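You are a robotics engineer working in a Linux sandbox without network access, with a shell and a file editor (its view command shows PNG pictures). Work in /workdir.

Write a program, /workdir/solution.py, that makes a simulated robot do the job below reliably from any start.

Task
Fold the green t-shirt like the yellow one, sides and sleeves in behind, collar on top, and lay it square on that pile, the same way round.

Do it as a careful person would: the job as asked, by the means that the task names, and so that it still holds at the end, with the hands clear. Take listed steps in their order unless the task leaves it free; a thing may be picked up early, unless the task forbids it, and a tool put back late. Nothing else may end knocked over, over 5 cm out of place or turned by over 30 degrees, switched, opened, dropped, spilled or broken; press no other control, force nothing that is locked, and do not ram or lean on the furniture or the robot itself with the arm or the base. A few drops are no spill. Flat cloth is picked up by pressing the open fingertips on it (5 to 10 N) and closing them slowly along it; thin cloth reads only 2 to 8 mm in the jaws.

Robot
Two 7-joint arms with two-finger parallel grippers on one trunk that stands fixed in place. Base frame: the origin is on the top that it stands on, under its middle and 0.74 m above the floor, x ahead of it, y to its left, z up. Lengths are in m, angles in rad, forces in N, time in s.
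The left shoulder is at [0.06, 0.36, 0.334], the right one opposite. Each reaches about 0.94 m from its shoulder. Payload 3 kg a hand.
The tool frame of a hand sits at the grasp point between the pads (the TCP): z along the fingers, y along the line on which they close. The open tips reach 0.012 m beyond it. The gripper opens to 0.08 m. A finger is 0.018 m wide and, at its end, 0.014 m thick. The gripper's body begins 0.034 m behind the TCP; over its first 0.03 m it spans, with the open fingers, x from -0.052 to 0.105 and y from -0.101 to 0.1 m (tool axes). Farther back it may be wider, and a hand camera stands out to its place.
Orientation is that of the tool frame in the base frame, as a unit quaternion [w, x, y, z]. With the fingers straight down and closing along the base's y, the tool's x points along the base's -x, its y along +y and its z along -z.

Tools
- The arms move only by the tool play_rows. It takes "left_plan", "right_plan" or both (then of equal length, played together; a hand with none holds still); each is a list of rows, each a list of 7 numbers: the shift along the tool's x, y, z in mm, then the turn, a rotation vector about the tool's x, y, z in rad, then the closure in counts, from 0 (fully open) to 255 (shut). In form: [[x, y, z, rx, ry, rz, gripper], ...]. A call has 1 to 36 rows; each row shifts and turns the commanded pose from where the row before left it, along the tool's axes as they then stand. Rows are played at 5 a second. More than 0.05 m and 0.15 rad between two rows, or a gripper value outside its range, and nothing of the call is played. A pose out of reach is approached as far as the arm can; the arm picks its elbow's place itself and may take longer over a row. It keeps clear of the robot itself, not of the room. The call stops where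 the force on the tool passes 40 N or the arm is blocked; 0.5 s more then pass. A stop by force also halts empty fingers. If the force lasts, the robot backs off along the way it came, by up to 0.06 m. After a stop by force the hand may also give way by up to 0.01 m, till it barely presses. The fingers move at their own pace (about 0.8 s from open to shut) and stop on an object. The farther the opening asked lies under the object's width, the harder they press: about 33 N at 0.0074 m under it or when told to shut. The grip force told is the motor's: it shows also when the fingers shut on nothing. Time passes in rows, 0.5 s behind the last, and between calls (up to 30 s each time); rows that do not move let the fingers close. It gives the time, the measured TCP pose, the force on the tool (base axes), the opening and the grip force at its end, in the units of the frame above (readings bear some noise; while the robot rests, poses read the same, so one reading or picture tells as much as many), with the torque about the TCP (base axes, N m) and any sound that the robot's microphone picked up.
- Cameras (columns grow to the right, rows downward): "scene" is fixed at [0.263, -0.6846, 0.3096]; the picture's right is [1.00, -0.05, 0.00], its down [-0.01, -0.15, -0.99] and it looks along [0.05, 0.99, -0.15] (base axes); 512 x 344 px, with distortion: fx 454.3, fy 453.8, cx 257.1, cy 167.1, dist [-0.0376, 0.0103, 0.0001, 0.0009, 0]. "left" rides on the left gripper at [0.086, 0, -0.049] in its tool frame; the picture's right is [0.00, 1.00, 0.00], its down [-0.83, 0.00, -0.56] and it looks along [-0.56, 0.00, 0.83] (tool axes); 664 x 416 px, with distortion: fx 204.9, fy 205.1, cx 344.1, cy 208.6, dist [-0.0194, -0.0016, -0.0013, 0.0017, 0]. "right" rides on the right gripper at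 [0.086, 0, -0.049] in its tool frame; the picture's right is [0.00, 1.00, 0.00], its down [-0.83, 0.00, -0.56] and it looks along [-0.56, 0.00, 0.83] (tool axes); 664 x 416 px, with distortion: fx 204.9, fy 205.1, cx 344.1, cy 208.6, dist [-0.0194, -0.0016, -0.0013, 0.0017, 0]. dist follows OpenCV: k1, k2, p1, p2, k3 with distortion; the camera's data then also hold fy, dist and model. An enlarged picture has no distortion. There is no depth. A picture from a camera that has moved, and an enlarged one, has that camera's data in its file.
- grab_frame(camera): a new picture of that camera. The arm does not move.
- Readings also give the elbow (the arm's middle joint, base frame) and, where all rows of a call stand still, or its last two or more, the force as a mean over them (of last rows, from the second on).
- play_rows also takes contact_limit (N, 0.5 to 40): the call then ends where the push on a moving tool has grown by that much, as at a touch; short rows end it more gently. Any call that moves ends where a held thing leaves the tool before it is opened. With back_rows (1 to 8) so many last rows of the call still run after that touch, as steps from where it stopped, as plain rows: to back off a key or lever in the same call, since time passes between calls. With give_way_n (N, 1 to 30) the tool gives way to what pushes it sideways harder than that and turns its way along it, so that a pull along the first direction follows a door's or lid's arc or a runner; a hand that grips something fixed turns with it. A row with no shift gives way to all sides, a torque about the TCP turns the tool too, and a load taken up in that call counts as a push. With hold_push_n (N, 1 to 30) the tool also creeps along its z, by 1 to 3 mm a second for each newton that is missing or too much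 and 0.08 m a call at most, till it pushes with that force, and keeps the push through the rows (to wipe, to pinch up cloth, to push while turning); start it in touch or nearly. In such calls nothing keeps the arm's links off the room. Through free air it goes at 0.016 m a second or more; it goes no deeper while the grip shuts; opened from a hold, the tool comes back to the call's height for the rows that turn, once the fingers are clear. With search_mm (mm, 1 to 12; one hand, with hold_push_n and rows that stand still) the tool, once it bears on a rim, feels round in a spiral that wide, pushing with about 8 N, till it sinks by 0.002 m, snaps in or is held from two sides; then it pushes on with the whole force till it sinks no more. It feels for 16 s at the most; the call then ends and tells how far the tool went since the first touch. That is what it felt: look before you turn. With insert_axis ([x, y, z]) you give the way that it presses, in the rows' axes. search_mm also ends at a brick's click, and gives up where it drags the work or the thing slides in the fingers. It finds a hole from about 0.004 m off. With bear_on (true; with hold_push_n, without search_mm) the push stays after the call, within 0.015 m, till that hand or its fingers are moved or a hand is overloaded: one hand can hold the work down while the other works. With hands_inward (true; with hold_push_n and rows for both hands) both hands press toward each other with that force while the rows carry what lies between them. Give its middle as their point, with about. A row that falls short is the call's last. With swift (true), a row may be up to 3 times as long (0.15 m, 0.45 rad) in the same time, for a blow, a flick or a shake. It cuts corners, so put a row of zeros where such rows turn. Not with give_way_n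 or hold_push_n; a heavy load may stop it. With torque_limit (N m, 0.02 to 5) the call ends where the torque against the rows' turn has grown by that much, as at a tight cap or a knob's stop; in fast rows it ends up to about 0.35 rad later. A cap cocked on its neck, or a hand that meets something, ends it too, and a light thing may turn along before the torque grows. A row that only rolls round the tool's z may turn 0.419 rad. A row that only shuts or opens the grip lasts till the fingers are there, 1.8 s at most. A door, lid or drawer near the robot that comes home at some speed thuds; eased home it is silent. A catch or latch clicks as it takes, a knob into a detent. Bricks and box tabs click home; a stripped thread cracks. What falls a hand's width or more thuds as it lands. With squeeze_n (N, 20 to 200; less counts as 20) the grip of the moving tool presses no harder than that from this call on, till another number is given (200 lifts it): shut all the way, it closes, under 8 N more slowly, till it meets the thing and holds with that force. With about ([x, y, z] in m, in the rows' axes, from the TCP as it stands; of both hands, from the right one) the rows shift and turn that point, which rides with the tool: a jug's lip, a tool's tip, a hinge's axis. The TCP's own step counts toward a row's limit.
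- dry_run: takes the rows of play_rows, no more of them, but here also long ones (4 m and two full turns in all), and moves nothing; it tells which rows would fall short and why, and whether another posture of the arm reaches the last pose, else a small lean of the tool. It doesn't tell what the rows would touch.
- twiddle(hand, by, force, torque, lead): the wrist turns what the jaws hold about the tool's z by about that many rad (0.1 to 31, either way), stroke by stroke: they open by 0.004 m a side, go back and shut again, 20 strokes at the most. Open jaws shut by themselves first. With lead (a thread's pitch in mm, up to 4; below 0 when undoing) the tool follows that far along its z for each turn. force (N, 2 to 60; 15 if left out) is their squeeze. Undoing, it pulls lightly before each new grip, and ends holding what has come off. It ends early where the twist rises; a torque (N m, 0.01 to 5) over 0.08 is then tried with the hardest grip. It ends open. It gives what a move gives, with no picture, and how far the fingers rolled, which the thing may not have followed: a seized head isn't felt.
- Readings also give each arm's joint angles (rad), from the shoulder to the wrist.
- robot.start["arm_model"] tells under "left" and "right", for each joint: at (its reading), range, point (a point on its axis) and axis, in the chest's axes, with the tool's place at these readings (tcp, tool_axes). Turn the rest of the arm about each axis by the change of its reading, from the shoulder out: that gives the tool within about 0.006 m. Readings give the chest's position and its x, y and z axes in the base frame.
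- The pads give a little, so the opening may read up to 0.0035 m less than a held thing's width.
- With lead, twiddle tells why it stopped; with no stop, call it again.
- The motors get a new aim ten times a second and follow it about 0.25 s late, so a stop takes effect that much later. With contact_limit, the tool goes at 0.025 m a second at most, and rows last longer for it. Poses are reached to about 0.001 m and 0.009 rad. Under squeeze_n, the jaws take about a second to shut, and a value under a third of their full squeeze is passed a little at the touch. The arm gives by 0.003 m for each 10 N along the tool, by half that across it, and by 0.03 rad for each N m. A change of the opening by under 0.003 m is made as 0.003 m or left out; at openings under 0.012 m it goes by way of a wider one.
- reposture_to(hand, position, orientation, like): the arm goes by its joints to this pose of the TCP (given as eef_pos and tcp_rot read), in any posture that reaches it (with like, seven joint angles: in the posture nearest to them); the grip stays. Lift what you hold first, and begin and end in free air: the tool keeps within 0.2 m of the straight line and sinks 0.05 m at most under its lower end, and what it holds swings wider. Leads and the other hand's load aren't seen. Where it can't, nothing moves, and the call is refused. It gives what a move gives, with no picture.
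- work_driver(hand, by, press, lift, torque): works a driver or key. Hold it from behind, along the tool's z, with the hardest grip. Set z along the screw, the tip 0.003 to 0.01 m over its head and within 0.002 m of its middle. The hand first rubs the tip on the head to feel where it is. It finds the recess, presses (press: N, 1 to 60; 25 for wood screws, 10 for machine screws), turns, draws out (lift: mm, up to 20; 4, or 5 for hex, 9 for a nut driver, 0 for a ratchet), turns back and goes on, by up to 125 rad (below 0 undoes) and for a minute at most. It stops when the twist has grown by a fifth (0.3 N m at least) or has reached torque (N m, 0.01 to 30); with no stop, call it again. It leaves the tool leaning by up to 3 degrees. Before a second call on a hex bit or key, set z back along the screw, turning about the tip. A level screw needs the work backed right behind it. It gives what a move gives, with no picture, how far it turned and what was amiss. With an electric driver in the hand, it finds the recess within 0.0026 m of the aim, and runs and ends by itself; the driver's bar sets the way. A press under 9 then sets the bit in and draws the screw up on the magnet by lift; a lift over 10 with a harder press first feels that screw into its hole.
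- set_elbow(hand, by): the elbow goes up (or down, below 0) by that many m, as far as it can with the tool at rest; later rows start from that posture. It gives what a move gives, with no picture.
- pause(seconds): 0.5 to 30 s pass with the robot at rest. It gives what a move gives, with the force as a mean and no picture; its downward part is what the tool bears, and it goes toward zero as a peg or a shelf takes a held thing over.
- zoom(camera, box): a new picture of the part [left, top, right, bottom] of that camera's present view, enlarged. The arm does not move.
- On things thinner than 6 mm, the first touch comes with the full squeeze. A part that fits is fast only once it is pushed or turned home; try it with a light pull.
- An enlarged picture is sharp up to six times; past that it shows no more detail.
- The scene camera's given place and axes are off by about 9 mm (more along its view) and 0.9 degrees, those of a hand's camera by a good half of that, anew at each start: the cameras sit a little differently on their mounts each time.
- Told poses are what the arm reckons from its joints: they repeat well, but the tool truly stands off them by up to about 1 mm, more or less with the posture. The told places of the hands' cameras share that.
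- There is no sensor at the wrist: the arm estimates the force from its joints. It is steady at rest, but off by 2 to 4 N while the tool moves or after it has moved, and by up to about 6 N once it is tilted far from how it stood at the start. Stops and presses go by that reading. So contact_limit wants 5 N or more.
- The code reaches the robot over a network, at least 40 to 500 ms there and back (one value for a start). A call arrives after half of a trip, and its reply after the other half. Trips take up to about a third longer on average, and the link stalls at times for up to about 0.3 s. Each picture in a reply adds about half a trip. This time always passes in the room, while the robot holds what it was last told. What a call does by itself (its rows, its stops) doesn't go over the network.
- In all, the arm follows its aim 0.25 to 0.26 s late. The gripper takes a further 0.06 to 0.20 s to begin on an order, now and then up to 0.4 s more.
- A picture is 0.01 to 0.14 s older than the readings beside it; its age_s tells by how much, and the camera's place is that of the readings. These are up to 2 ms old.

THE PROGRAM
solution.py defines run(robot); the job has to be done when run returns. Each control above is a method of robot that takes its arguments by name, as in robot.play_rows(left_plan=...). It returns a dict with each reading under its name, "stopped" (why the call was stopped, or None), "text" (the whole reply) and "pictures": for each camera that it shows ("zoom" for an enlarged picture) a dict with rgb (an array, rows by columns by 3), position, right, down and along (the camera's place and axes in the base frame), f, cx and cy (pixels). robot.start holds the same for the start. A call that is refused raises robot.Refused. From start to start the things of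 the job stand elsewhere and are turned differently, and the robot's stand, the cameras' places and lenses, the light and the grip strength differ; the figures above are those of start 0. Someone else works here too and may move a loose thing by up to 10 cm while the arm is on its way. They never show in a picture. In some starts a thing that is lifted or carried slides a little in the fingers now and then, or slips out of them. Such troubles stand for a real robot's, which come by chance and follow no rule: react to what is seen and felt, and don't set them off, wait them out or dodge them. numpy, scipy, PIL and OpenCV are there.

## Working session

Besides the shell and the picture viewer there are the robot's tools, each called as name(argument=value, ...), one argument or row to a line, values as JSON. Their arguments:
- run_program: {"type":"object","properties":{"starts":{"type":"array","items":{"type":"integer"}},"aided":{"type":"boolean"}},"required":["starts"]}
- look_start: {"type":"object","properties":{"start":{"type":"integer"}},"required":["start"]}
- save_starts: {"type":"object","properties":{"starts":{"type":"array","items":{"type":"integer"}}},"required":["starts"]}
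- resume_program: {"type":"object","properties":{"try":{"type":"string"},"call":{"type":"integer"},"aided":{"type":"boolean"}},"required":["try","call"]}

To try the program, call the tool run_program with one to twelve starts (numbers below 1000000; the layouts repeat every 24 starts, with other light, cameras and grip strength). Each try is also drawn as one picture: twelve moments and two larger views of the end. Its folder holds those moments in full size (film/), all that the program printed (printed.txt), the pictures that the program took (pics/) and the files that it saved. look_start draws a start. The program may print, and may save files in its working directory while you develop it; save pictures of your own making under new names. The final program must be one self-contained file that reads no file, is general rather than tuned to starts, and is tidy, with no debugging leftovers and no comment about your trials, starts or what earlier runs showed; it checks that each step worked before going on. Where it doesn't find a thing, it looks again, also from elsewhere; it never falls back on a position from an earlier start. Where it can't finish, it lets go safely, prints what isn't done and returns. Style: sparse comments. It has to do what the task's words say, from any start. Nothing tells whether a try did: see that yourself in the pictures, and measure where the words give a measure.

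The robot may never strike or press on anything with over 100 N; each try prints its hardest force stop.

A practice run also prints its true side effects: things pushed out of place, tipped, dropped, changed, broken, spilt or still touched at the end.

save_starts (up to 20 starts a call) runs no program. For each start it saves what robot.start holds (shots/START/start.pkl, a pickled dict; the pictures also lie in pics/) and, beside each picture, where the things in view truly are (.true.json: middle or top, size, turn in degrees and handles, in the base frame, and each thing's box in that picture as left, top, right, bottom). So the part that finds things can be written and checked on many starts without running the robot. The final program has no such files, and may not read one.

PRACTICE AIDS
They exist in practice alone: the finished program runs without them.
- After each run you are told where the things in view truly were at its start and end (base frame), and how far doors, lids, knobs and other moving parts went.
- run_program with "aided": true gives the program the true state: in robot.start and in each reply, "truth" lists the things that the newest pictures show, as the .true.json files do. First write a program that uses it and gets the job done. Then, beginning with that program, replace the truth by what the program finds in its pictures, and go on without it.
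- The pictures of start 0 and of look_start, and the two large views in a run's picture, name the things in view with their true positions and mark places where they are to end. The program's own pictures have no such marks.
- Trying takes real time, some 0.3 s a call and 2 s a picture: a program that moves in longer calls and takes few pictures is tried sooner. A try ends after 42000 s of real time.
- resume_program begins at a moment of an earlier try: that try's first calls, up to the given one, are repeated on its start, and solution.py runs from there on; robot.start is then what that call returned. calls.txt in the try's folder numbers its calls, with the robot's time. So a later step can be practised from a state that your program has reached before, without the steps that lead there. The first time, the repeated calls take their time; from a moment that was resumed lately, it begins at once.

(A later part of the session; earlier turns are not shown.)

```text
  t=132.4 real=10 play n=7 l:[0.394 0.    0.461] w=0.0800 F=[0. 0. 0.] q=[ 1.1  0.1 -0.5  1.6  0.4  1.9  0.7] r:[ 0.46 -0.52  0.33] w=0.0220 F=[0. 0. 0.] q=[ 0.1 -0.2 -0.4  2.3 -0.2  1.3 -0.6]
  t=135.4 real=10 repo n=0 l:[0.394 0.    0.461] w=0.0800 F=[0. 0. 0.] q=[0.3 0.1 0.4 1.6 0.4 1.9 0.7]
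  t=138.4 real=10 repo n=0 r:[ 0.46 -0.52  0.33] w=0.0220 F=[0. 0. 0.] q=[-0.5 -0.2  0.1  2.3 -0.1  1.3 -0.7]
pic 10 top {'own_corners': [[0.509, -0.113, 0.036], [0.509, 0.135, 0.018], [0.232, 0.212, 0.002], [0.271, -0.23, 0.005]], 'neck': [0.131, -0.013, 0.002], 'lies_open': 0}
  fit A0.126 p0.94 q0.97 t0.85 s0.65 h0.80 c0.96 [ 0.122 -0.014] 0.09 len 0.407 spans [-179 -207 -208 -186 -152 -152 -152 -150] [175 198 206 185 147 143 140 138]
>> hanging the shirt by its hem
  plan 30 options cpu 0.3 best ['0.2']
    chose 14 base 0.0 leans l0.2,0.0 r0.0,0.0 | l0.0,-0.0 r-0.0,0.0 | l0.0,-0.0 r-0.0,0.0 | l0.0,0.0 r0.0,0.0 | l0.0,0.0 r0.0,0.0 | l0.0,0.0 r0.0,0.0 |
  t=141.8 real=11 play n=11 l:[0.49  0.118 0.022] w=0.0398 F=[0. 0. 0.] q=[ 0.4  0.5  0.1  2.4 -0.2  0.3 -0.8] r:[ 0.486 -0.102  0.022] w=0.0398 F=[0. 0. 0.] q=[ 0.2  0.5  0.3  2.3 -0.5  0.3 -0.8]
  t=144.4 real=11 play n=4 hold l:[0.49  0.118 0.015] w=0.0398 F=[0. 0. 7.] q=[ 0.4  0.5  0.1  2.4 -0.2  0.3 -0.8] r:[ 0.486 -0.102  0.015] w=0.0398 F=[0. 0. 7.] q=[ 0.2  0.5  0.3  2.3 -0.5  0.3 -0.8]
  t=147.2 real=11 play n=5 hold l:[0.49  0.118 0.015] w=0.0040 F=[0. 0. 7.] q=[ 0.4  0.5  0.1  2.4 -0.2  0.3 -0.8] r:[ 0.486 -0.102  0.015] w=0.0040 F=[0. 0. 7.] q=[ 0.2  0.5  0.3  2.3 -0.5  0.3 -0.8]
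< truncated lines 123-129 >
... t=158.7 real=12 play n=25 l:[0.498 0.144 0.024] w=0.0398 F=[0. 0. 0.] q=[ 0.2  0.5  0.2  2.2  0.   0.7 -1.1] r:[ 0.498 -0.144  0.024] w=0.0398 F=[0. 0. 0.] q=[ 0.   0.6  0.4  2.2 -0.1  0.7 -1.2]
  t=160.3 real=12 play n=4 l:[0.513 0.144 0.074] w=0.0220 F=[0. 0. 0.] q=[ 0.2  0.4  0.2  2.2  0.1  0.8 -1.1] r:[ 0.513 -0.144  0.074] w=0.0220 F=[0. 0. 0.] q=[ 0.   0.5  0.4  2.2 -0.1  0.8 -1.2]
  plan 5 options cpu 0.0 best ['0.0']
    chose 0 base 0.0 leans l0.6,0.0 r0.2,0.0 |  |
  t=162.3 real=12 play n=6 l:[0.394 0.    0.461] w=0.0800 F=[0. 0. 0.] q=[0.4 0.1 0.2 1.6 0.4 1.9 0.7] r:[ 0.46 -0.52  0.33] w=0.0220 F=[0. 0. 0.] q=[-0.4 -0.2  0.1  2.3 -0.1  1.3 -0.7]
pic 12 top {'own_corners': [[0.484, -0.062, 0.002], [0.514, 0.139, 0.023], [0.232, 0.212, 0.002], [0.271, -0.23, 0.005]], 'neck': [0.133, -0.013, 0.002], 'lies_open': 0}
  fit A0.125 p0.95 q0.99 t0.95 s0.62 h0.69 c0.96 [ 0.123 -0.011] 0.07 len 0.404 spans [-176 -204 -207 -189 -150 -149 -149 -126] [172 205 205 188 149 148 145 145]
>> folding the first side behind
  plan 12 options cpu 0.5 best ['2.1']
    chose 0 base 0.0 leans l0.2,0.0 r0.0,0.0 | l0.4,0.0 r0.1,0.0 | l0.4,0.0 r-0.0,-0.0 | l0.2,-0.2 r0.0,0.0 | l0.0,0.0 r0.0,0.0 | l0.0,0.0 r0.0,0.0 | l0.3,-0.2 r0.6,0.2 |  | l0.3,-0.2 r0.6,0.2 | l0.3,-0.2 r0.3,0.0 | l0.3,0.0 r0.3,0.0 | l0.3,0.0 r0.3,0.0 |
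  t=166.9 real=13 play n=17 l:[0.17 0.07 0.02] w=0.0398 F=[0. 0. 0.] q=[0.7 0.3 0.4 2.8 0.9 0.4 0.4] r:[0.5   0.105 0.02 ] w=0.0398 F=[0. 0. 0.] q=[ 0.5  0.8  0.3  1.8 -0.4  0.6 -2.2]
  t=169.5 real=13 play n=4 hold l:[0.167 0.07  0.015] w=0.0398 F=[0. 0. 7.] q=[0.7 0.3 0.4 2.8 0.9 0.3 0.4] r:[0.5   0.105 0.015] w=0.0398 F=[0. 0. 7.] q=[ 0.5  0.8  0.3  1.8 -0.4  0.6 -2.2]
  t=172.3 real=13 play n=5 hold l:[0.167 0.07  0.015] w=0.0040 F=[0. 0. 7.] q=[0.7 0.3 0.4 2.8 0.9 0.3 0.4] r:[0.5   0.105 0.015] w=0.0040 F=[0. 0. 7.] q=[ 0.5  0.8  0.3  1.8 -0.4  0.6 -2.2]
  t=180.3 real=14 play n=36 l:[0.418 0.174 0.068] w=0.0398 F=[0. 0. 0.] q=[ 0.8  0.3 -0.3  2.5  0.3  0.7 -1.3] r:[ 0.418 -0.174  0.068] w=0.0398 F=[0. 0. 0.] q=[ 0.1  0.3  0.3  2.5  0.1  0.6 -1.2]
  t=181.7 real=14 play n=3 l:[0.48  0.174 0.026] w=0.0398 F=[0. 0. 0.] q=[ 0.7  0.5 -0.3  2.3  0.4  0.7 -1.5] r:[ 0.48  -0.174  0.026] w=0.0398 F=[0. 0. 0.] q=[ 0.1  0.5  0.2  2.3 -0.   0.6 -1.2]
  t=183.3 real=14 play n=4 l:[0.495 0.174 0.076] w=0.0220 F=[0. 0. 0.] q=[ 0.7  0.4 -0.3  2.3  0.3  0.8 -1.4] r:[ 0.495 -0.174  0.076] w=0.0220 F=[0. 0. 0.] q=[ 0.1  0.4  0.3  2.3  0.   0.8 -1.2]
  plan 5 options cpu 0.1 best ['0.0']
    chose 0 base 0.0 leans l0.6,0.0 r0.2,0.0 |  |
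  t=185.5 real=14 play n=7 l:[0.394 0.    0.461] w=0.0800 F=[0. 0. 0.] q=[ 1.   0.1 -0.3  1.6  0.4  1.9  0.7] r:[ 0.46 -0.52  0.33] w=0.0220 F=[0. 0. 0.] q=[-0.3 -0.2 -0.1  2.3 -0.1  1.3 -0.7]
  t=188.5 real=14 repo n=0 l:[0.394 0.    0.461] w=0.0800 F=[0. 0. 0.] q=[0.3 0.1 0.4 1.6 0.4 1.9 0.7]
pic 13 top {'own_corners': [[0.477, -0.068, 0.002], [0.529, 0.147, -0.007], [0.232, 0.212, 0.002], [0.271, -0.23, 0.005]], 'neck': [0.134, -0.009, 0.002], 'lies_open': 0}
  fit A0.124 p0.96 q0.94 t0.92 s0.63 h0.59 c0.83 [ 0.125 -0.009] 0.06 len 0.402 spans [-179 -205 -208 -189 -150 -148 -148 -125] [173 209 203 186 149 147 144 142]
>> hanging the shirt by its top
  tip_grip [0.211 0.189] [0.234 0.162] notch 0.041
  tip_grip [ 0.272 -0.229] [ 0.274 -0.194] notch 0.041
  plan 36 options cpu 0.2 best ['5.9']
    chose 21 base 0.5 leans l0.2,-0.2 r0.2,0.2 | l0.3,0.3 r0.4,-0.0 | l0.3,0.3 r0.4,-0.0 | l0.5,0.0 r0.5,0.0 | l0.0,0.0 r0.2,0.0 | l0.0,0.0 r0.0,0.0 |
  t=191.7 real=14 play n=10 l:[0.242 0.169 0.028] w=0.0398 F=[0. 0. 0.] q=[0.6 0.2 0.2 2.9 1.3 0.4 0.2] r:[ 0.285 -0.195  0.028] w=0.0398 F=[0. 0. 0.] q=[0.1 0.2 0.4 2.8 0.3 0.5 0.3]
  t=194.9 real=14 play n=7 hold l:[0.238 0.165 0.015] w=0.0398 F=[0. 0. 7.] q=[0.6 0.3 0.2 2.9 1.4 0.4 0.1] r:[ 0.279 -0.194  0.015] w=0.0398 F=[0. 0. 7.] q=[0.1 0.3 0.4 2.8 0.3 0.4 0.3]
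  t=197.7 real=15 play n=5 hold l:[0.238 0.165 0.015] w=0.0040 F=[0.  5.6 7. ] q=[0.6 0.3 0.2 2.9 1.4 0.4 0.1] r:[ 0.279 -0.194  0.015] w=0.0040 F=[0.  5.6 7. ] q=[0.1 0.3 0.4 2.8 0.3 0.4 0.3]
  t=200.9 real=15 play n=12 l:[0.402 0.178 0.42 ] w=0.0398 F=[0. 0. 0.] q=[ 0.4 -0.5  0.   2.4  0.   1.3  1.2] r:[ 0.438 -0.178  0.42 ] w=0.0398 F=[0. 0. 0.] q=[-0.  -0.5  0.4  2.3  0.2  1.3  0.4]
  t=203.3 real=15 play n=1 cont l:[0.398 0.219 0.42 ] w=0.0398 F=[0. 0. 0.] q=[ 0.4 -0.6 -0.   2.4 -0.   1.3  1.1] r:[ 0.442 -0.219  0.42 ] w=0.0398 F=[0. 0. 0.] q=[-0.  -0.5  0.3  2.3  0.2  1.3  0.3]
  plan 12 options cpu 0.3 best ['1.5']
    chose 0 base 0.5 leans l0.3,0.0 r0.3,0.0 |  | l0.3,0.0 r0.3,0.0 | l0.3,0.0 r0.3,0.0 | l0.5,-0.2 r0.5,0.2 | l0.7,-0.2 r0.7,0.2 |
  t=208.5 real=15 play n=22 l:[0.17  0.14  0.035] w=0.0398 F=[0. 0. 0.] q=[0.7 0.3 0.2 2.8 0.5 0.8 1. ] r:[ 0.17  -0.14   0.035] w=0.0398 F=[0. 0. 0.] q=[0.2 0.3 0.6 2.8 0.3 0.7 0.8]
  t=209.9 real=16 play n=3 l:[0.18  0.14  0.085] w=0.0220 F=[0. 0. 0.] q=[0.7 0.1 0.2 2.8 0.5 1.  1.1] r:[ 0.18  -0.14   0.085] w=0.0220 F=[0. 0. 0.] q=[0.1 0.1 0.7 2.8 0.4 0.9 0.7]
  plan 5 options cpu 0.0 best ['0.4']
    chose 0 base 0.0 leans l0.6,0.0 r0.2,0.0 |  |
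  t=212.1 real=16 play n=7 l:[0.394 0.    0.461] w=0.0800 F=[0. 0. 0.] q=[0.6 0.1 0.1 1.6 0.4 1.9 0.7] r:[ 0.46 -0.52  0.33] w=0.0220 F=[0. 0. 0.] q=[-0.4 -0.2  0.   2.3 -0.1  1.3 -0.7]
pic 14 top {'own_corners': [[0.475, -0.07, 0.002], [0.518, 0.129, 0.025], [0.233, 0.213, 0.002], [0.271, -0.22, 0.002]], 'neck': [0.148, -0.012, 0.002], 'lies_open': 0}
  fit A0.121 p0.90 q0.75 t0.31 s0.63 h0.66 c0.97 [ 0.138 -0.011] 0.05 len 0.390 spans [-180 -210 -205 -149 -145 -143 -141 -113] [175 216 202 154 154 154 152 148]
>> hanging the shirt by its hem
  plan 30 options cpu 0.3 best ['0.2']
    chose 14 base 0.1 leans l0.2,0.0 r0.0,0.0 | l0.0,-0.0 r-0.0,0.0 | l0.0,-0.0 r-0.0,0.0 | l0.0,0.0 r0.0,0.0 | l0.0,0.0 r0.0,0.0 | l0.0,0.0 r0.0,0.0 |
  t=215.5 real=16 play n=11 l:[0.494 0.116 0.022] w=0.0398 F=[0. 0. 0.] q=[ 0.5  0.5 -0.   2.4  0.   0.3 -1. ] r:[ 0.47  -0.084  0.022] w=0.0398 F=[0. 0. 0.] q=[ 0.3  0.5  0.2  2.4 -0.4  0.3 -0.7]
  t=218.1 real=16 play n=4 hold l:[0.494 0.116 0.015] w=0.0398 F=[0. 0. 7.] q=[ 0.5  0.5 -0.   2.4  0.   0.3 -1. ] r:[ 0.47  -0.084  0.015] w=0.0398 F=[0. 0. 7.] q=[ 0.3  0.5  0.2  2.4 -0.4  0.3 -0.7]
  t=220.9 real=17 play n=5 hold l:[0.494 0.116 0.015] w=0.0040 F=[0. 0. 7.] q=[ 0.5  0.5 -0.   2.4  0.   0.3 -1. ] r:[ 0.47  -0.084  0.015] w=0.0040 F=[0. 0. 7.] q=[ 0.3  0.5  0.2  2.4 -0.4  0.3 -0.7]
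  t=223.9 real=17 play n=11 l:[0.41 0.1  0.44] w=0.0398 F=[0. 0. 0.] q=[ 0.6 -0.4  0.   2.2  0.   1.3 -0.7] r:[ 0.43 -0.1   0.44] w=0.0398 F=[0. 0. 0.] q=[ 0.1 -0.4  0.4  2.2  0.1  1.3 -1.4]
  t=226.5 real=17 play n=2 cont l:[0.405 0.149 0.44 ] w=0.0398 F=[0. 0. 0.] q=[ 0.6 -0.5 -0.   2.3 -0.   1.3 -0.7] r:[ 0.435 -0.149  0.44 ] w=0.0398 F=[0. 0. 0.] q=[ 0.1 -0.4  0.3  2.2  0.1  1.3 -1.5]
pic 15 scene {'own_corners': [[0.54, -0.113, 0.001], [0.515, 0.15, 0.041], [0.233, 0.213, 0.002], [0.271, -0.22, 0.002]], 'neck': [0.148, -0.012, 0.002], 'lies_open': 0}
  front_faces_robot True guess True half 0.144
  plan 5 options cpu 0.2 best ['1.3']
    chose 0 base 0.0 leans l0.3,-0.2 r0.8,0.2 |  | l0.3,-0.2 r0.8,0.2 | l0.3,0.0 r0.6,0.0 | l0.3,0.0 r0.3,0.0 | l0.3,0.0 r0.3,0.0 |
  t=232.9 real=17 play n=26 l:[0.498 0.144 0.024] w=0.0398 F=[0. 0. 0.] q=[ 0.5  0.5 -0.1  2.2  0.2  0.7 -1.2] r:[ 0.498 -0.144  0.024] w=0.0398 F=[0. 0. 0.] q=[ 0.1  0.6  0.3  2.2 -0.1  0.7 -1.3]
  t=234.5 real=17 play n=4 l:[0.513 0.144 0.074] w=0.0220 F=[0. 0. 0.] q=[ 0.5  0.4 -0.1  2.2  0.2  0.8 -1.2] r:[ 0.513 -0.144  0.074] w=0.0220 F=[0. 0. 0.] q=[ 0.1  0.5  0.3  2.2 -0.   0.8 -1.3]
  plan 5 options cpu 0.1 best ['0.0']
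    chose 0 base 0.0 leans l0.6,0.0 r0.2,0.0 |  |
  t=236.5 real=17 play n=6 l:[0.394 0.    0.461] w=0.0800 F=[0. 0. 0.] q=[ 0.7  0.1 -0.1  1.6  0.4  1.9  0.7] r:[ 0.46 -0.52  0.33] w=0.0220 F=[0. 0. 0.] q=[-0.3 -0.2 -0.   2.3 -0.1  1.3 -0.7]
pic 16 top {'own_corners': [[0.54, -0.113, 0.001], [0.515, 0.15, 0.041], [0.233, 0.213, 0.002], [0.271, -0.22, 0.002]], 'neck': [0.148, -0.012, 0.002], 'lies_open': 0}
  fit A0.123 p0.93 q0.80 t0.35 s0.72 h0.76 c0.96 [ 0.138 -0.011] 0.05 len 0.388 spans [-180 -210 -205 -150 -146 -144 -144 -140] [175 216 202 153 153 152 151 149]
>> folding the first side behind
  plan 12 options cpu 0.5 best ['1.6']
    chose 0 base 0.0 leans l0.2,0.0 r0.2,0.0 | l0.4,0.0 r0.1,0.0 | l0.2,0.0 r-0.0,-0.0 | l0.2,-0.2 r0.0,0.0 | l0.0,0.0 r0.0,0.0 | l0.0,0.0 r0.0,0.0 | l0.3,-0.2 r0.6,0.0 |  | l0.3,-0.2 r0.6,0.0 | l0.3,-0.2 r0.3,0.0 | l0.3,0.0 r0.3,0.0 | l0.3,0.0 r0.3,0.0 |
  t=241.1 real=19 play n=17 l:[0.183 0.07  0.02 ] w=0.0398 F=[0. 0. 0.] q=[1.  0.3 0.2 2.8 0.9 0.2 0.4] r:[0.503 0.099 0.02 ] w=0.0398 F=[0. 0. 0.] q=[ 0.6  0.8  0.2  1.8 -0.3  0.6 -2.3]
  t=243.7 real=19 play n=4 hold l:[0.182 0.07  0.015] w=0.0398 F=[0. 0. 7.] q=[1.  0.3 0.2 2.8 1.  0.2 0.4] r:[0.503 0.099 0.015] w=0.0398 F=[0. 0. 7.] q=[ 0.6  0.8  0.2  1.8 -0.3  0.6 -2.3]
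  t=246.5 real=19 play n=5 hold l:[0.182 0.07  0.015] w=0.0040 F=[0. 0. 7.] q=[1.  0.3 0.2 2.8 1.  0.2 0.4] r:[0.503 0.099 0.015] w=0.0040 F=[0. 0. 7.] q=[ 0.6  0.8  0.2  1.8 -0.3  0.6 -2.3]
  t=254.5 real=19 play n=36 l:[0.44  0.166 0.046] w=0.0398 F=[0. 0. 0.] q=[ 1.1  0.4 -0.6  2.4  0.6  0.7 -1.6] r:[ 0.44  -0.166  0.046] w=0.0398 F=[0. 0. 0.] q=[ 0.3  0.4  0.2  2.4  0.1  0.6 -1.2]
  t=255.7 real=19 play n=2 l:[0.48  0.166 0.026] w=0.0398 F=[0. 0. 0.] q=[ 1.   0.6 -0.5  2.3  0.6  0.8 -1.6] r:[ 0.48  -0.166  0.026] w=0.0398 F=[0. 0. 0.] q=[ 0.3  0.5  0.1  2.3  0.1  0.6 -1.3]
  t=257.3 real=19 play n=4 l:[0.495 0.166 0.076] w=0.0220 F=[0. 0. 0.] q=[ 1.   0.5 -0.6  2.2  0.5  0.9 -1.6] r:[ 0.495 -0.166  0.076] w=0.0220 F=[0. 0. 0.] q=[ 0.3  0.4  0.1  2.3  0.1  0.8 -1.3]
  plan 5 options cpu 0.0 best ['0.0']
    chose 0 base 0.0 leans l0.6,0.0 r0.2,0.0 |  |
  t=259.5 real=19 play n=7 l:[0.394 0.    0.461] w=0.0800 F=[0. 0. 0.] q=[ 1.4  0.1 -0.8  1.6  0.4  1.9  0.6] r:[ 0.46 -0.52  0.33] w=0.0220 F=[0. 0. 0.] q=[-0.1 -0.2 -0.2  2.3 -0.1  1.3 -0.7]
  t=262.5 real=19 repo n=0 l:[0.394 0.    0.461] w=0.0800 F=[0. 0. 0.] q=[0.3 0.1 0.4 1.6 0.4 1.9 0.7]
pic 17 top {'own_corners': [[0.468, -0.068, 0.002], [0.539, 0.147, -0.006], [0.238, 0.213, 0.002], [0.271, -0.22, 0.002]], 'neck': [0.149, -0.009, 0.002], 'lies_open': 0}
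  fit A0.121 p0.93 q0.79 t0.88 s0.58 h0.31 c0.94 [ 0.138 -0.01 ] 0.05 len 0.390 spans [-181 -211 -206 -150 -146 -146 -143 -110] [173 215 203 179 150 148 146 145]
>> hanging the shirt by its top
  tip_grip [0.237 0.209] [0.254 0.178] notch 0.040
  tip_grip [ 0.239 -0.199] [ 0.26 -0.17] notch 0.042
  plan 36 options cpu 0.2 best ['6.1']
    chose 14 base 0.0 leans l0.5,0.0 r0.2,0.2 | l0.3,0.2 r0.3,-0.2 | l0.3,0.2 r0.3,-0.2 | l0.5,0.0 r0.5,0.0 | l0.0,0.0 r0.2,0.0 | l0.0,0.0 r0.0,0.0 |
  t=266.9 real=20 play n=16 l:[0.262 0.182 0.028] w=0.0398 F=[0. 0. 0.] q=[ 0.6  0.2  0.1  2.9  1.   0.4 -2.9] r:[ 0.268 -0.176  0.028] w=0.0398 F=[0. 0. 0.] q=[ 1.   0.2 -0.2  2.8  1.2  0.4 -3. ]
  t=270.1 real=20 play n=7 hold l:[0.258 0.18  0.015] w=0.0398 F=[0. 0. 7.] q=[ 0.6  0.2  0.1  2.9  1.1  0.4 -3. ] r:[ 0.264 -0.173  0.015] w=0.0398 F=[0. 0. 7.] q=[ 1.   0.3 -0.2  2.8  1.3  0.4 -3. ]
  t=272.9 real=20 play n=5 hold l:[0.258 0.18  0.015] w=0.0040 F=[0.  5.7 7. ] q=[ 0.6  0.2  0.1  2.9  1.1  0.4 -3. ] r:[ 0.264 -0.173  0.015] w=0.0040 F=[0.  5.7 7. ] q=[ 1.   0.3 -0.2  2.8  1.3  0.4 -3. ]
  t=276.1 real=21 play n=12 l:[0.403 0.173 0.42 ] w=0.0398 F=[0. 0. 0.] q=[ 0.5 -0.5 -0.   2.4 -0.   1.3 -2.1] r:[ 0.437 -0.173  0.42 ] w=0.0398 F=[0. 0. 0.] q=[ 0.9 -0.5 -0.3  2.3 -0.2  1.3 -2. ]
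  t=278.7 real=21 play n=2 cont l:[0.398 0.219 0.42 ] w=0.0398 F=[0. 0. 0.] q=[ 0.5 -0.6 -0.1  2.4 -0.1  1.3 -2.1] r:[ 0.442 -0.219  0.42 ] w=0.0398 F=[0. 0. 0.] q=[ 0.8 -0.5 -0.4  2.3 -0.2  1.3 -2. ]
  plan 12 options cpu 0.3 best ['1.8']
    chose 0 base 0.5 leans l0.3,0.0 r0.3,0.0 |  | l0.3,0.0 r0.3,0.0 | l0.3,0.0 r0.3,0.0 | l0.5,-0.2 r0.5,0.2 | l0.5,-0.2 r0.5,0.2 |
  t=283.9 real=21 play n=22 l:[0.17  0.14  0.035] w=0.0398 F=[0. 0. 0.] q=[ 0.9  0.2  0.1  2.9  0.5  0.6 -2.2] r:[ 0.17  -0.14   0.035] w=0.0398 F=[0. 0. 0.] q=[ 1.2  0.2 -0.2  2.8  0.6  0.6 -2.1]
  t=285.3 real=21 play n=3 l:[0.18  0.14  0.085] w=0.0220 F=[0. 0. 0.] q=[ 0.8 -0.   0.1  2.9  0.4  0.8 -2.1] r:[ 0.18  -0.14   0.085] w=0.0220 F=[0. 0. 0.] q=[ 1.2 -0.  -0.3  2.9  0.4  0.8 -1.9]
  plan 5 options cpu 0.0 best ['0.9']
    chose 0 base 0.0 leans l0.6,0.0 r0.2,0.0 |  |
  t=288.3 real=21 play n=11 l:[0.394 0.    0.461] w=0.0800 F=[0. 0. 0.] q=[0.6 0.1 0.1 1.6 0.4 1.9 0.7] r:[ 0.46 -0.52  0.33] w=0.0220 F=[0. 0. 0.] q=[ 0.2 -0.2 -0.5  2.3 -0.2  1.3 -0.6]
  t=291.3 real=21 repo n=0 r:[ 0.46 -0.52  0.33] w=0.0220 F=[0. 0. 0.] q=[-0.5 -0.2  0.1  2.3 -0.1  1.3 -0.7]
pic 18 top {'own_corners': [[0.512, -0.115, 0.044], [0.524, 0.145, 0.03], [0.24, 0.194, 0.002], [0.271, -0.22, 0.002]], 'neck': [0.15, -0.016, 0.002], 'lies_open': 0}
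  fit A0.121 p0.91 q0.81 t0.36 s0.70 h0.74 c0.93 [ 0.141 -0.017] 0.09 len 0.396 spans [-156 -219 -201 -152 -150 -149 -151 -143] [175 200 204 186 150 146 143 139]
>> folding the first side behind
  plan 12 options cpu 0.5 best ['1.6']
    chose 0 base 0.0 leans l0.2,0.0 r0.2,0.0 | l0.4,0.0 r0.1,0.0 | l0.2,0.0 r-0.0,-0.0 | l0.2,-0.2 r0.0,0.0 | l0.0,0.0 r0.0,0.0 | l0.0,0.0 r0.0,0.0 | l0.3,-0.2 r0.6,0.2 |  | l0.3,-0.2 r0.6,0.2 | l0.3,-0.2 r0.3,0.0 | l0.3,0.0 r0.3,0.0 | l0.3,0.0 r0.3,0.0 |
  t=295.9 real=22 play n=17 l:[0.183 0.065 0.02 ] w=0.0398 F=[0. 0. 0.] q=[0.9 0.3 0.3 2.8 0.8 0.2 0.5] r:[0.503 0.1   0.02 ] w=0.0398 F=[0. 0. 0.] q=[ 0.5  0.8  0.3  1.8 -0.4  0.6 -2.2]
  t=298.5 real=22 play n=4 hold l:[0.182 0.065 0.015] w=0.0398 F=[0. 0. 7.] q=[0.9 0.3 0.3 2.8 0.9 0.2 0.5] r:[0.503 0.1   0.015] w=0.0398 F=[0. 0. 7.] q=[ 0.5  0.8  0.3  1.8 -0.4  0.6 -2.2]
  t=301.3 real=22 play n=5 hold l:[0.182 0.065 0.015] w=0.0040 F=[0. 0. 7.] q=[0.9 0.3 0.3 2.8 0.9 0.2 0.5] r:[0.503 0.1   0.015] w=0.0040 F=[0. 0. 7.] q=[ 0.5  0.8  0.3  1.8 -0.4  0.6 -2.2]
  t=309.3 real=23 play n=36 l:[0.418 0.167 0.068] w=0.0398 F=[0. 0. 0.] q=[ 1.   0.3 -0.5  2.5  0.4  0.7 -1.4] r:[ 0.418 -0.167  0.068] w=0.0398 F=[0. 0. 0.] q=[ 0.1  0.3  0.4  2.5  0.   0.6 -1.2]
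  t=310.7 real=23 play n=3 l:[0.48  0.167 0.026] w=0.0398 F=[0. 0. 0.] q=[ 0.9  0.5 -0.4  2.3  0.5  0.7 -1.6] r:[ 0.48  -0.167  0.026] w=0.0398 F=[0. 0. 0.] q=[ 0.1  0.5  0.3  2.3 -0.   0.6 -1.2]
  t=312.3 real=23 play n=4 l:[0.495 0.167 0.076] w=0.0220 F=[0. 0. 0.] q=[ 0.9  0.4 -0.5  2.3  0.4  0.8 -1.5] r:[ 0.495 -0.167  0.076] w=0.0220 F=[0. 0. 0.] q=[ 0.1  0.4  0.3  2.3 -0.   0.8 -1.2]
  plan 5 options cpu 0.0 best ['0.0']
    chose 0 base 0.0 leans l0.2,0.0 r0.2,0.0 |  |
  t=314.3 real=23 play n=6 l:[0.46 0.52 0.33] w=0.0220 F=[0. 0. 0.] q=[ 0.6 -0.3 -0.9  2.3 -0.3  1.4 -0.5] r:[ 0.46 -0.52  0.33] w=0.0220 F=[0. 0. 0.] q=[-0.3 -0.2 -0.   2.3 -0.1  1.3 -0.7]
  t=317.3 real=23 repo n=0 l:[0.46 0.52 0.33] w=0.0220 F=[0. 0. 0.] q=[-0.  -0.2 -0.3  2.3 -0.1  1.3 -0.7]
>> not done: the shirt is not folded and not on the pile
real	0m23.709s
user	0m20.779s
sys	0m1.264s
```

```bash
cd /workdir; wc -l dev/new/*.py; cat dev/new/a_arms.py
```

```text
  333 dev/new/a_arms.py
  298 dev/new/b_see.py
  542 dev/new/c_job.py
   61 dev/new/z_dbg.py
 1234 total
"""Folds a crumpled t-shirt like the one on the pile and lays it on that pile."""
import itertools
from collections import namedtuple

import cv2
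import numpy as np
from scipy import ndimage
from scipy.spatial.transform import Rotation as Rot

HANDS = ("left", "right")
SIDE = {"left": 1, "right": -1}
OTHER = {"left": "right", "right": "left"}
FULL_OPEN = 0.08
CAMERA_AT = np.array([0.086, 0.0, -0.049])
CAMERA_TILT = 0.594
WALL_X = -0.22
FAST, STEADY, GENTLE = 0.4, 0.22, 0.13


class Trouble(Exception):
    """A step did not work out."""


class OutOfReach(Trouble):
    """A step cannot be begun from here."""


# ---------------------------------------------------------------- geometry

def unit(v):
    return np.asarray(v, float) / (np.linalg.norm(v) + 1e-12)


def heading(v):
    return np.arctan2(v[1], v[0])


def direction(angle):
    return np.stack([np.cos(angle), np.sin(angle)], -1)


def wrap(angle, period=2 * np.pi):
    return (angle + period / 2) % period - period / 2


class Frame:
    """A garment's axes on the table: u across it, v from the collar toward the hem."""

    def __init__(self, origin, angle):
        self.origin, self.angle = np.array(origin), angle
        self.across, self.along = direction(angle + np.pi / 2), direction(angle)

    def table(self, uv):
        return self.origin + np.asarray(uv) @ np.array([self.across, self.along])

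    def local(self, xy):
        return (np.asarray(xy) - self.origin) @ np.array([self.across, self.along]).T


# ---------------------------------------------------------------- arms

# A hand's state: its place, its yaw (0 closes along y), its wrist's lean toward x and y, its opening.
PLACE, YAW, LEAN, OPENING = slice(0, 3), 3, slice(4, 6), 6
KEEP = np.nan
UNSAFE = 1000
DOWN = Rot.from_rotvec([0, np.pi, 0])
LEANS = np.array(list(itertools.product([0, -0.25, 0.25, 0.5, 0.75], [0, -0.22, 0.22, -0.5, 0.5])))


def state(xy=(KEEP, KEEP), z=KEEP, yaw=KEEP, lean=(KEEP, KEEP), opening=KEEP):
    return np.array([*xy, z, yaw, *lean, opening], float)


def rotation(states):
    s = np.reshape(states, (-1, 7))
    zero = np.zeros(len(s))
    return (Rot.from_rotvec(np.c_[-s[:, 5], s[:, 4], zero])
            * Rot.from_rotvec(np.c_[zero, zero, s[:, YAW]]) * DOWN)


def rows_between(start, goal, count):
    states = np.linspace(start, goal, count + 1)
    rots = rotation(states)
    shifts = rots[:-1].inv().apply(np.diff(states[:, PLACE], axis=0)) * 1000
    turns = (rots[:-1].inv() * rots[1:]).as_rotvec()
    closure = np.clip(np.round(255 * (1 - states[1:, OPENING] / FULL_OPEN)), 0, 255)
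    return np.c_[shifts, turns, closure]


def leaning(wanted, scale=1.0):
    """The wanted state, then the same with other leans."""
    choices = np.tile(wanted, (len(LEANS), 1))
    choices[:, LEAN] += scale * LEANS
    return choices


def step(goals, pace=STEADY, rows=1):
    """Goals map a hand to a state, or to a choice of states with the preferred one first."""
    return {**goals, "pace": pace, "rows": rows}


class ArmModel:
    """Predicts the joints and the swept volume of one arm for a batch of tool paths."""

    TOOL_BALLS = np.array([
        [0, 0.025, -0.012, 0.022], [0, -0.025, -0.012, 0.022], [0.086, 0, -0.052, 0.024],
        [-0.03, 0, -0.06, 0.028], [0, 0.072, -0.064, 0.036], [0, -0.072, -0.064, 0.036],
        [0, 0, -0.125, 0.075], [0, 0, -0.19, 0.052], [0, 0, -0.245, 0.052]])
    TOOL_CORNERS = np.array([[0, 0.1, -0.034], [0, -0.1, -0.034], [0.105, 0, -0.034],
                             [-0.052, 0, -0.034], [0, 0.03, 0.0], [0, -0.03, 0.0]])
    LINK_RADII = [0.09, 0.075, 0.075, 0.075, 0.07, 0.07, 0.07, 0.07, 0.07, 0.07, 0.06, 0.06]
    RADII = np.r_[LINK_RADII, TOOL_BALLS[:, 3]].astype(np.float32)

    def __init__(self, model, chest):
        self.zero = np.array(model["at"])
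        self.low, self.high = np.array(model["range"]).T
        self.points = np.array(model["point"]) + chest
        self.axes = np.array([unit(a) for a in model["axis"]])
        self.tcp = np.array(model["tcp"]) + chest
        self.tool = Rot.from_matrix(np.array(model["tool_axes"]).T).as_matrix()
        self.skew = [np.cross(np.eye(3), a) for a in self.axes]

    def rough_yaw(self, q):
        return heading(-self.tool[:, 0]) + (q - self.zero) @ self.axes[:, 2]

    def forward(self, q):
        rot, shift = np.tile(np.eye(3), (len(q), 1, 1)), np.zeros((len(q), 3))
        points, axes = [], []
        for i, k in enumerate(self.skew):
            rows = rot.reshape(-1, 3)
            points.append((rows @ self.points[i]).reshape(-1, 3) + shift)
            axes.append((rows @ self.axes[i]).reshape(-1, 3))
            turn = (q[:, i] - self.zero[i])[:, None, None]
            rot = (rot + np.sin(turn) * (rows @ k).reshape(-1, 3, 3)
                   + (1 - np.cos(turn)) * (rows @ (k @ k)).reshape(-1, 3, 3))
            shift = points[-1] - (rot.reshape(-1, 3) @ self.points[i]).reshape(-1, 3)
        return rot @ self.tcp + shift, rot @ self.tool, np.stack(points, 1), np.stack(axes, 1)

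    def follow(self, q, states):
        """Joint paths for tool paths (paths x steps), moving the joints as little as it can."""
        rots = rotation(states).as_matrix().reshape(*states.shape[:2], 3, 3)
        path = []
        for t in range(states.shape[1]):
            for _ in range(2):
                tcp, rot, points, axes = self.forward(q)
                error = np.c_[states[:, t, PLACE] - tcp,
                              0.5 * np.cross(rot, rots[:, t], axis=1).sum(2)]
                jac = np.concatenate([np.cross(axes, tcp[:, None] - points), axes], 2)
                gram = jac.transpose(0, 2, 1) @ jac + 1e-4 * np.eye(6)
                move = (jac @ np.linalg.solve(gram, error[..., None]))[..., 0]
                move *= np.minimum(1, 0.5 / (np.abs(move).max(1, keepdims=True) + 1e-9))
                q = np.clip(q + move, self.low, self.high)
            path.append(q)
        return np.stack(path, 1)

    def rehearse(self, q, states, ground):
        """The last joints, the balls on the way and the least clearance of each path."""
        path = self.follow(q, states)
        joints = path.reshape(-1, 7)
        tcp, rot, p, a = self.forward(joints)
        shoulder, upper, elbow, wrist = p[:, 1], p[:, 2], p[:, 3], p[:, 4]
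        fore = a[:, 4] * np.sum((elbow - wrist) * a[:, 4], 1, keepdims=True)
        links = [shoulder - [0, 0, 0.28], shoulder - [0, 0, 0.13],
                 shoulder + 0.055 * a[:, 1], shoulder - 0.055 * a[:, 1],
                 0.4 * shoulder + 0.6 * upper, elbow + 0.05 * a[:, 3], elbow - 0.05 * a[:, 3],
                 wrist + 0.75 * fore, wrist + 0.5 * fore, wrist + 0.25 * fore,
                 wrist + 0.055 * a[:, 5], wrist - 0.055 * a[:, 5]]
        tool = tcp[:, None] + self.TOOL_BALLS[:, :3] @ rot.transpose(0, 2, 1)
        corners = tcp[:, None] + self.TOOL_CORNERS @ rot.transpose(0, 2, 1)
        balls = np.concatenate([np.stack(links, 1), tool], 1).astype(np.float32)
        x, y, z = balls.transpose(2, 0, 1)
        foot = np.sqrt((x - 0.02) ** 2 + y ** 2 + (z - 0.06) ** 2) - 0.06
        mast = np.hypot(x + 0.01 + 0.12 * z, y) - 0.035
        own = distances(balls[:, :4], balls[:, 10:]) - self.RADII[:4, None] - self.RADII[10:]
        margins = np.stack([
            0.05 - 10 * np.linalg.norm(tcp - states[..., PLACE].reshape(-1, 3), axis=1),
            0.1 * (np.minimum(joints - self.low, self.high - joints).min(1) - 0.03),
            (x - self.RADII).min(1) - WALL_X,
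            (np.minimum(foot, mast) - self.RADII).min(1),
            own.min((1, 2)),
            (z[:, 5:12] - self.RADII[5:12]).min(1) - 0.06,
            2 * (corners[..., 2] - ground(corners[..., :2])).min(1)], 1)
        shape = path.shape[:2]
        return path[:, -1], balls.reshape(*shape, -1, 3), margins.reshape(*shape, -1).min(1)


def distances(a, b):
    squares = (a * a).sum(-1)[..., None] + (b * b).sum(-1)[..., None, :] - 2 * a @ b.swapaxes(-1, -2)
    return np.sqrt(np.maximum(squares, 0))


def arm_gap(left, right):
    radii = ArmModel.RADII[4:]
    return (distances(left[..., 4:, :], right[..., 4:, :]) - radii - radii[:, None]).min((-1, -2))


def cheapest(costs, groups, count):
    """Indices of the few cheapest safe entries of each group."""
    order = np.argsort(costs)[:np.sum(costs < UNSAFE)]
    return np.array([i for g in np.unique(groups) for i in order[groups[order] == g][:count]], int)


def risk(margin):
    return 60 * np.maximum(0, 0.02 - margin) + UNSAFE * (margin < 0)


class Hands:
    """Both arms: plans their steps on the arm models and plays them as rows."""

    def __init__(self, robot):
        self.robot = robot
        self.reading = robot.start
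        chest = np.array(robot.start["chest position"])
        self.model = {h: ArmModel(robot.start["arm_model"][h], chest) for h in HANDS}
        self.opening = {h: self.width(h) for h in HANDS}
        self.ground = lambda xy: 0.0

    def place(self, hand):
        return np.array(self.reading[hand + "_eef_pos"])

    def joints(self, hand):
        return np.array(self.reading[hand + "_joint angles"])

    def width(self, hand):
        return self.reading[hand + "_grip_width"]

    def holds(self, hand):
        return self.opening[hand] == 0 and self.width(hand) > 0.0006

    def state(self, hand):
        rot = Rot.from_quat(np.roll(self.reading[hand + "_tcp_rot"], -1))
        up = rot.apply([0, 0, -1])
        lean = np.arccos(np.clip(up[2], -1, 1)) * unit(up[:2])
        yaw = self.model[hand].rough_yaw(self.joints(hand))
        upright = Rot.from_rotvec([lean[1], -lean[0], 0]) * rot
        yaw += wrap(heading(upright.apply([-1, 0, 0])) - yaw)
        return np.r_[self.place(hand), yaw, lean, self.opening[hand]]

    def natural(self, hand, goal):
        """The joints at that state after a straight way from the starting posture."""
        model = self.model[hand]
        way = np.linspace(state(model.tcp[:2], model.tcp[2], 0, (0, 0), 0), goal, 10)
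        return model.follow(model.zero[None], way[None])[0, -1]

    def twist(self, hand):
        return np.abs(self.joints(hand) - self.natural(hand, self.state(hand))).max()

    def straighten(self, hand, goal):
        self.reading = self.robot.reposture_to(
            hand=hand, position=goal[PLACE].tolist(), like=self.natural(hand, goal).tolist(),
            orientation=np.roll(rotation(goal).as_quat()[0], 1).tolist())

    def plan(self, options, batch=8):
        """The cheapest safe one of (cost, steps) options, as its index and its settled steps."""
        order = sorted(range(len(options)), key=lambda i: options[i][0])
        best = (UNSAFE, None, None)
        for first in range(0, len(order), batch):
            if best[0] < options[order[first]][0] + 6:
                break
            best = min(best, self.search(options, order[first:first + batch]), key=lambda b: b[0])
        if best[1] is None:
            raise OutOfReach("the arms cannot get there")
        return best[1:]

    def search(self, options, chosen, beam=2):
        """Beam search through the choices of each step."""
        which = np.array(chosen)
        cost = np.array([options[i][0] for i in which], float)
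        joints = {h: np.tile(self.joints(h), (len(which), 1)) for h in HANDS}
        trail = {h: np.tile(self.state(h), (len(which), 1, 1)) for h in HANDS}
        for n in range(len(options[which[0]][1])):
            legs = {h: self.legs(h, [options[i][1][n] for i in which], trail[h][:, -1]) for h in HANDS}
            travel = max(np.abs((end - start)[..., :6] / [0.07, 0.07, 0.07, 0.4, 0.3, 0.3]).max()
                         for start, end in legs.values())
            count = int(np.clip(np.ceil(travel), 1, 9))
            shares = np.arange(1, count + 1)[:, None] / count
            found = {}
            for hand, (start, end) in legs.items():
                states = start[:, :, None] + (end - start)[:, :, None] * shares
                q, balls, margins = self.model[hand].rehearse(
                    np.repeat(joints[hand], end.shape[1], 0), states.reshape(-1, count, 7), self.ground)
                effort = (np.square(end - end[:, :1])[..., LEAN].sum(-1)
                          + 0.5 * np.square(end - start)[..., LEAN].sum(-1))
                found[hand] = (effort + risk(margins.min(1)).reshape(effort.shape),
                               q.reshape(*effort.shape, 7), balls.reshape(*effort.shape, count, -1, 3))
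            left, right = found["left"], found["right"]
            total = cost[:, None, None] + left[0][:, :, None] + right[0][:, None]
            e, a, b = np.nonzero(total < UNSAFE)
            guess = total[e, a, b] + risk(arm_gap(left[2][e, a, -1], right[2][e, b, -1]))
            e, a, b = (v[cheapest(guess, which[e], 60)] for v in (e, a, b))
            exact = total[e, a, b] + risk(arm_gap(left[2][e, a], right[2][e, b]).min(1, initial=1))
            kept = cheapest(exact, which[e], beam)
            if not len(kept):
                return UNSAFE, None, None
            which, cost = which[e[kept]], exact[kept]
            for hand, choice in zip(HANDS, (a[kept], b[kept])):
                joints[hand] = found[hand][1][e[kept], choice]
                trail[hand] = np.concatenate(
                    [trail[hand][e[kept]], legs[hand][1][e[kept], choice][:, None]], 1)
        k = np.argmin(cost)
        return cost[k], which[k], [{**s, **{h: trail[h][k, n + 1] for h in HANDS if h in s}}
                                   for n, s in enumerate(options[which[k]][1])]

    @staticmethod
    def legs(hand, steps, starts):
        choices = [np.atleast_2d(s.get(hand, state())) for s in steps]
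        ends = np.array([np.resize(c, (max(map(len, choices)), 7)) for c in choices])
        return starts[:, None], np.where(np.isnan(ends), starts[:, None], ends)

    def play(self, steps, **options):
        """Plays settled steps; tells whether the hands got there without a stop."""
        now = {h: self.state(h) for h in HANDS if any(h in s for s in steps)}
        rows = {h: [] for h in now}
        for s in steps:
            goals = {h: self.legs(h, [s], start[None])[1][0, 0] for h, start in now.items()}
            count = s["rows"]
            for hand, goal in goals.items():
                pieces = rows_between(now[hand], goal, 8)
                count = max(count, 8 * np.linalg.norm(pieces[:, :3], axis=1).max() / (200 * s["pace"]),
                            8 * np.linalg.norm(pieces[:, 3:6], axis=1).max() / max(0.14, 0.65 * s["pace"]))
            for hand, goal in goals.items():
                rows[hand] += rows_between(now[hand], goal, int(np.ceil(count - 1e-6))).tolist()
            now = goals
        if any(s["pace"] > STEADY for s in steps):
            options["swift"] = True
        for first in range(0, max(map(len, rows.values())), 36):
            part = {h + "_plan": r[first:first + 36] for h, r in rows.items()}
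            self.reading = self.robot.play_rows(**part, **options)
            if self.reading["stopped"]:
                break
        self.opening.update({h: goal[OPENING] for h, goal in now.items()})
        return not self.reading["stopped"] and all(
            np.linalg.norm(self.place(h) - goal[PLACE]) < 0.02 for h, goal in now.items())
```

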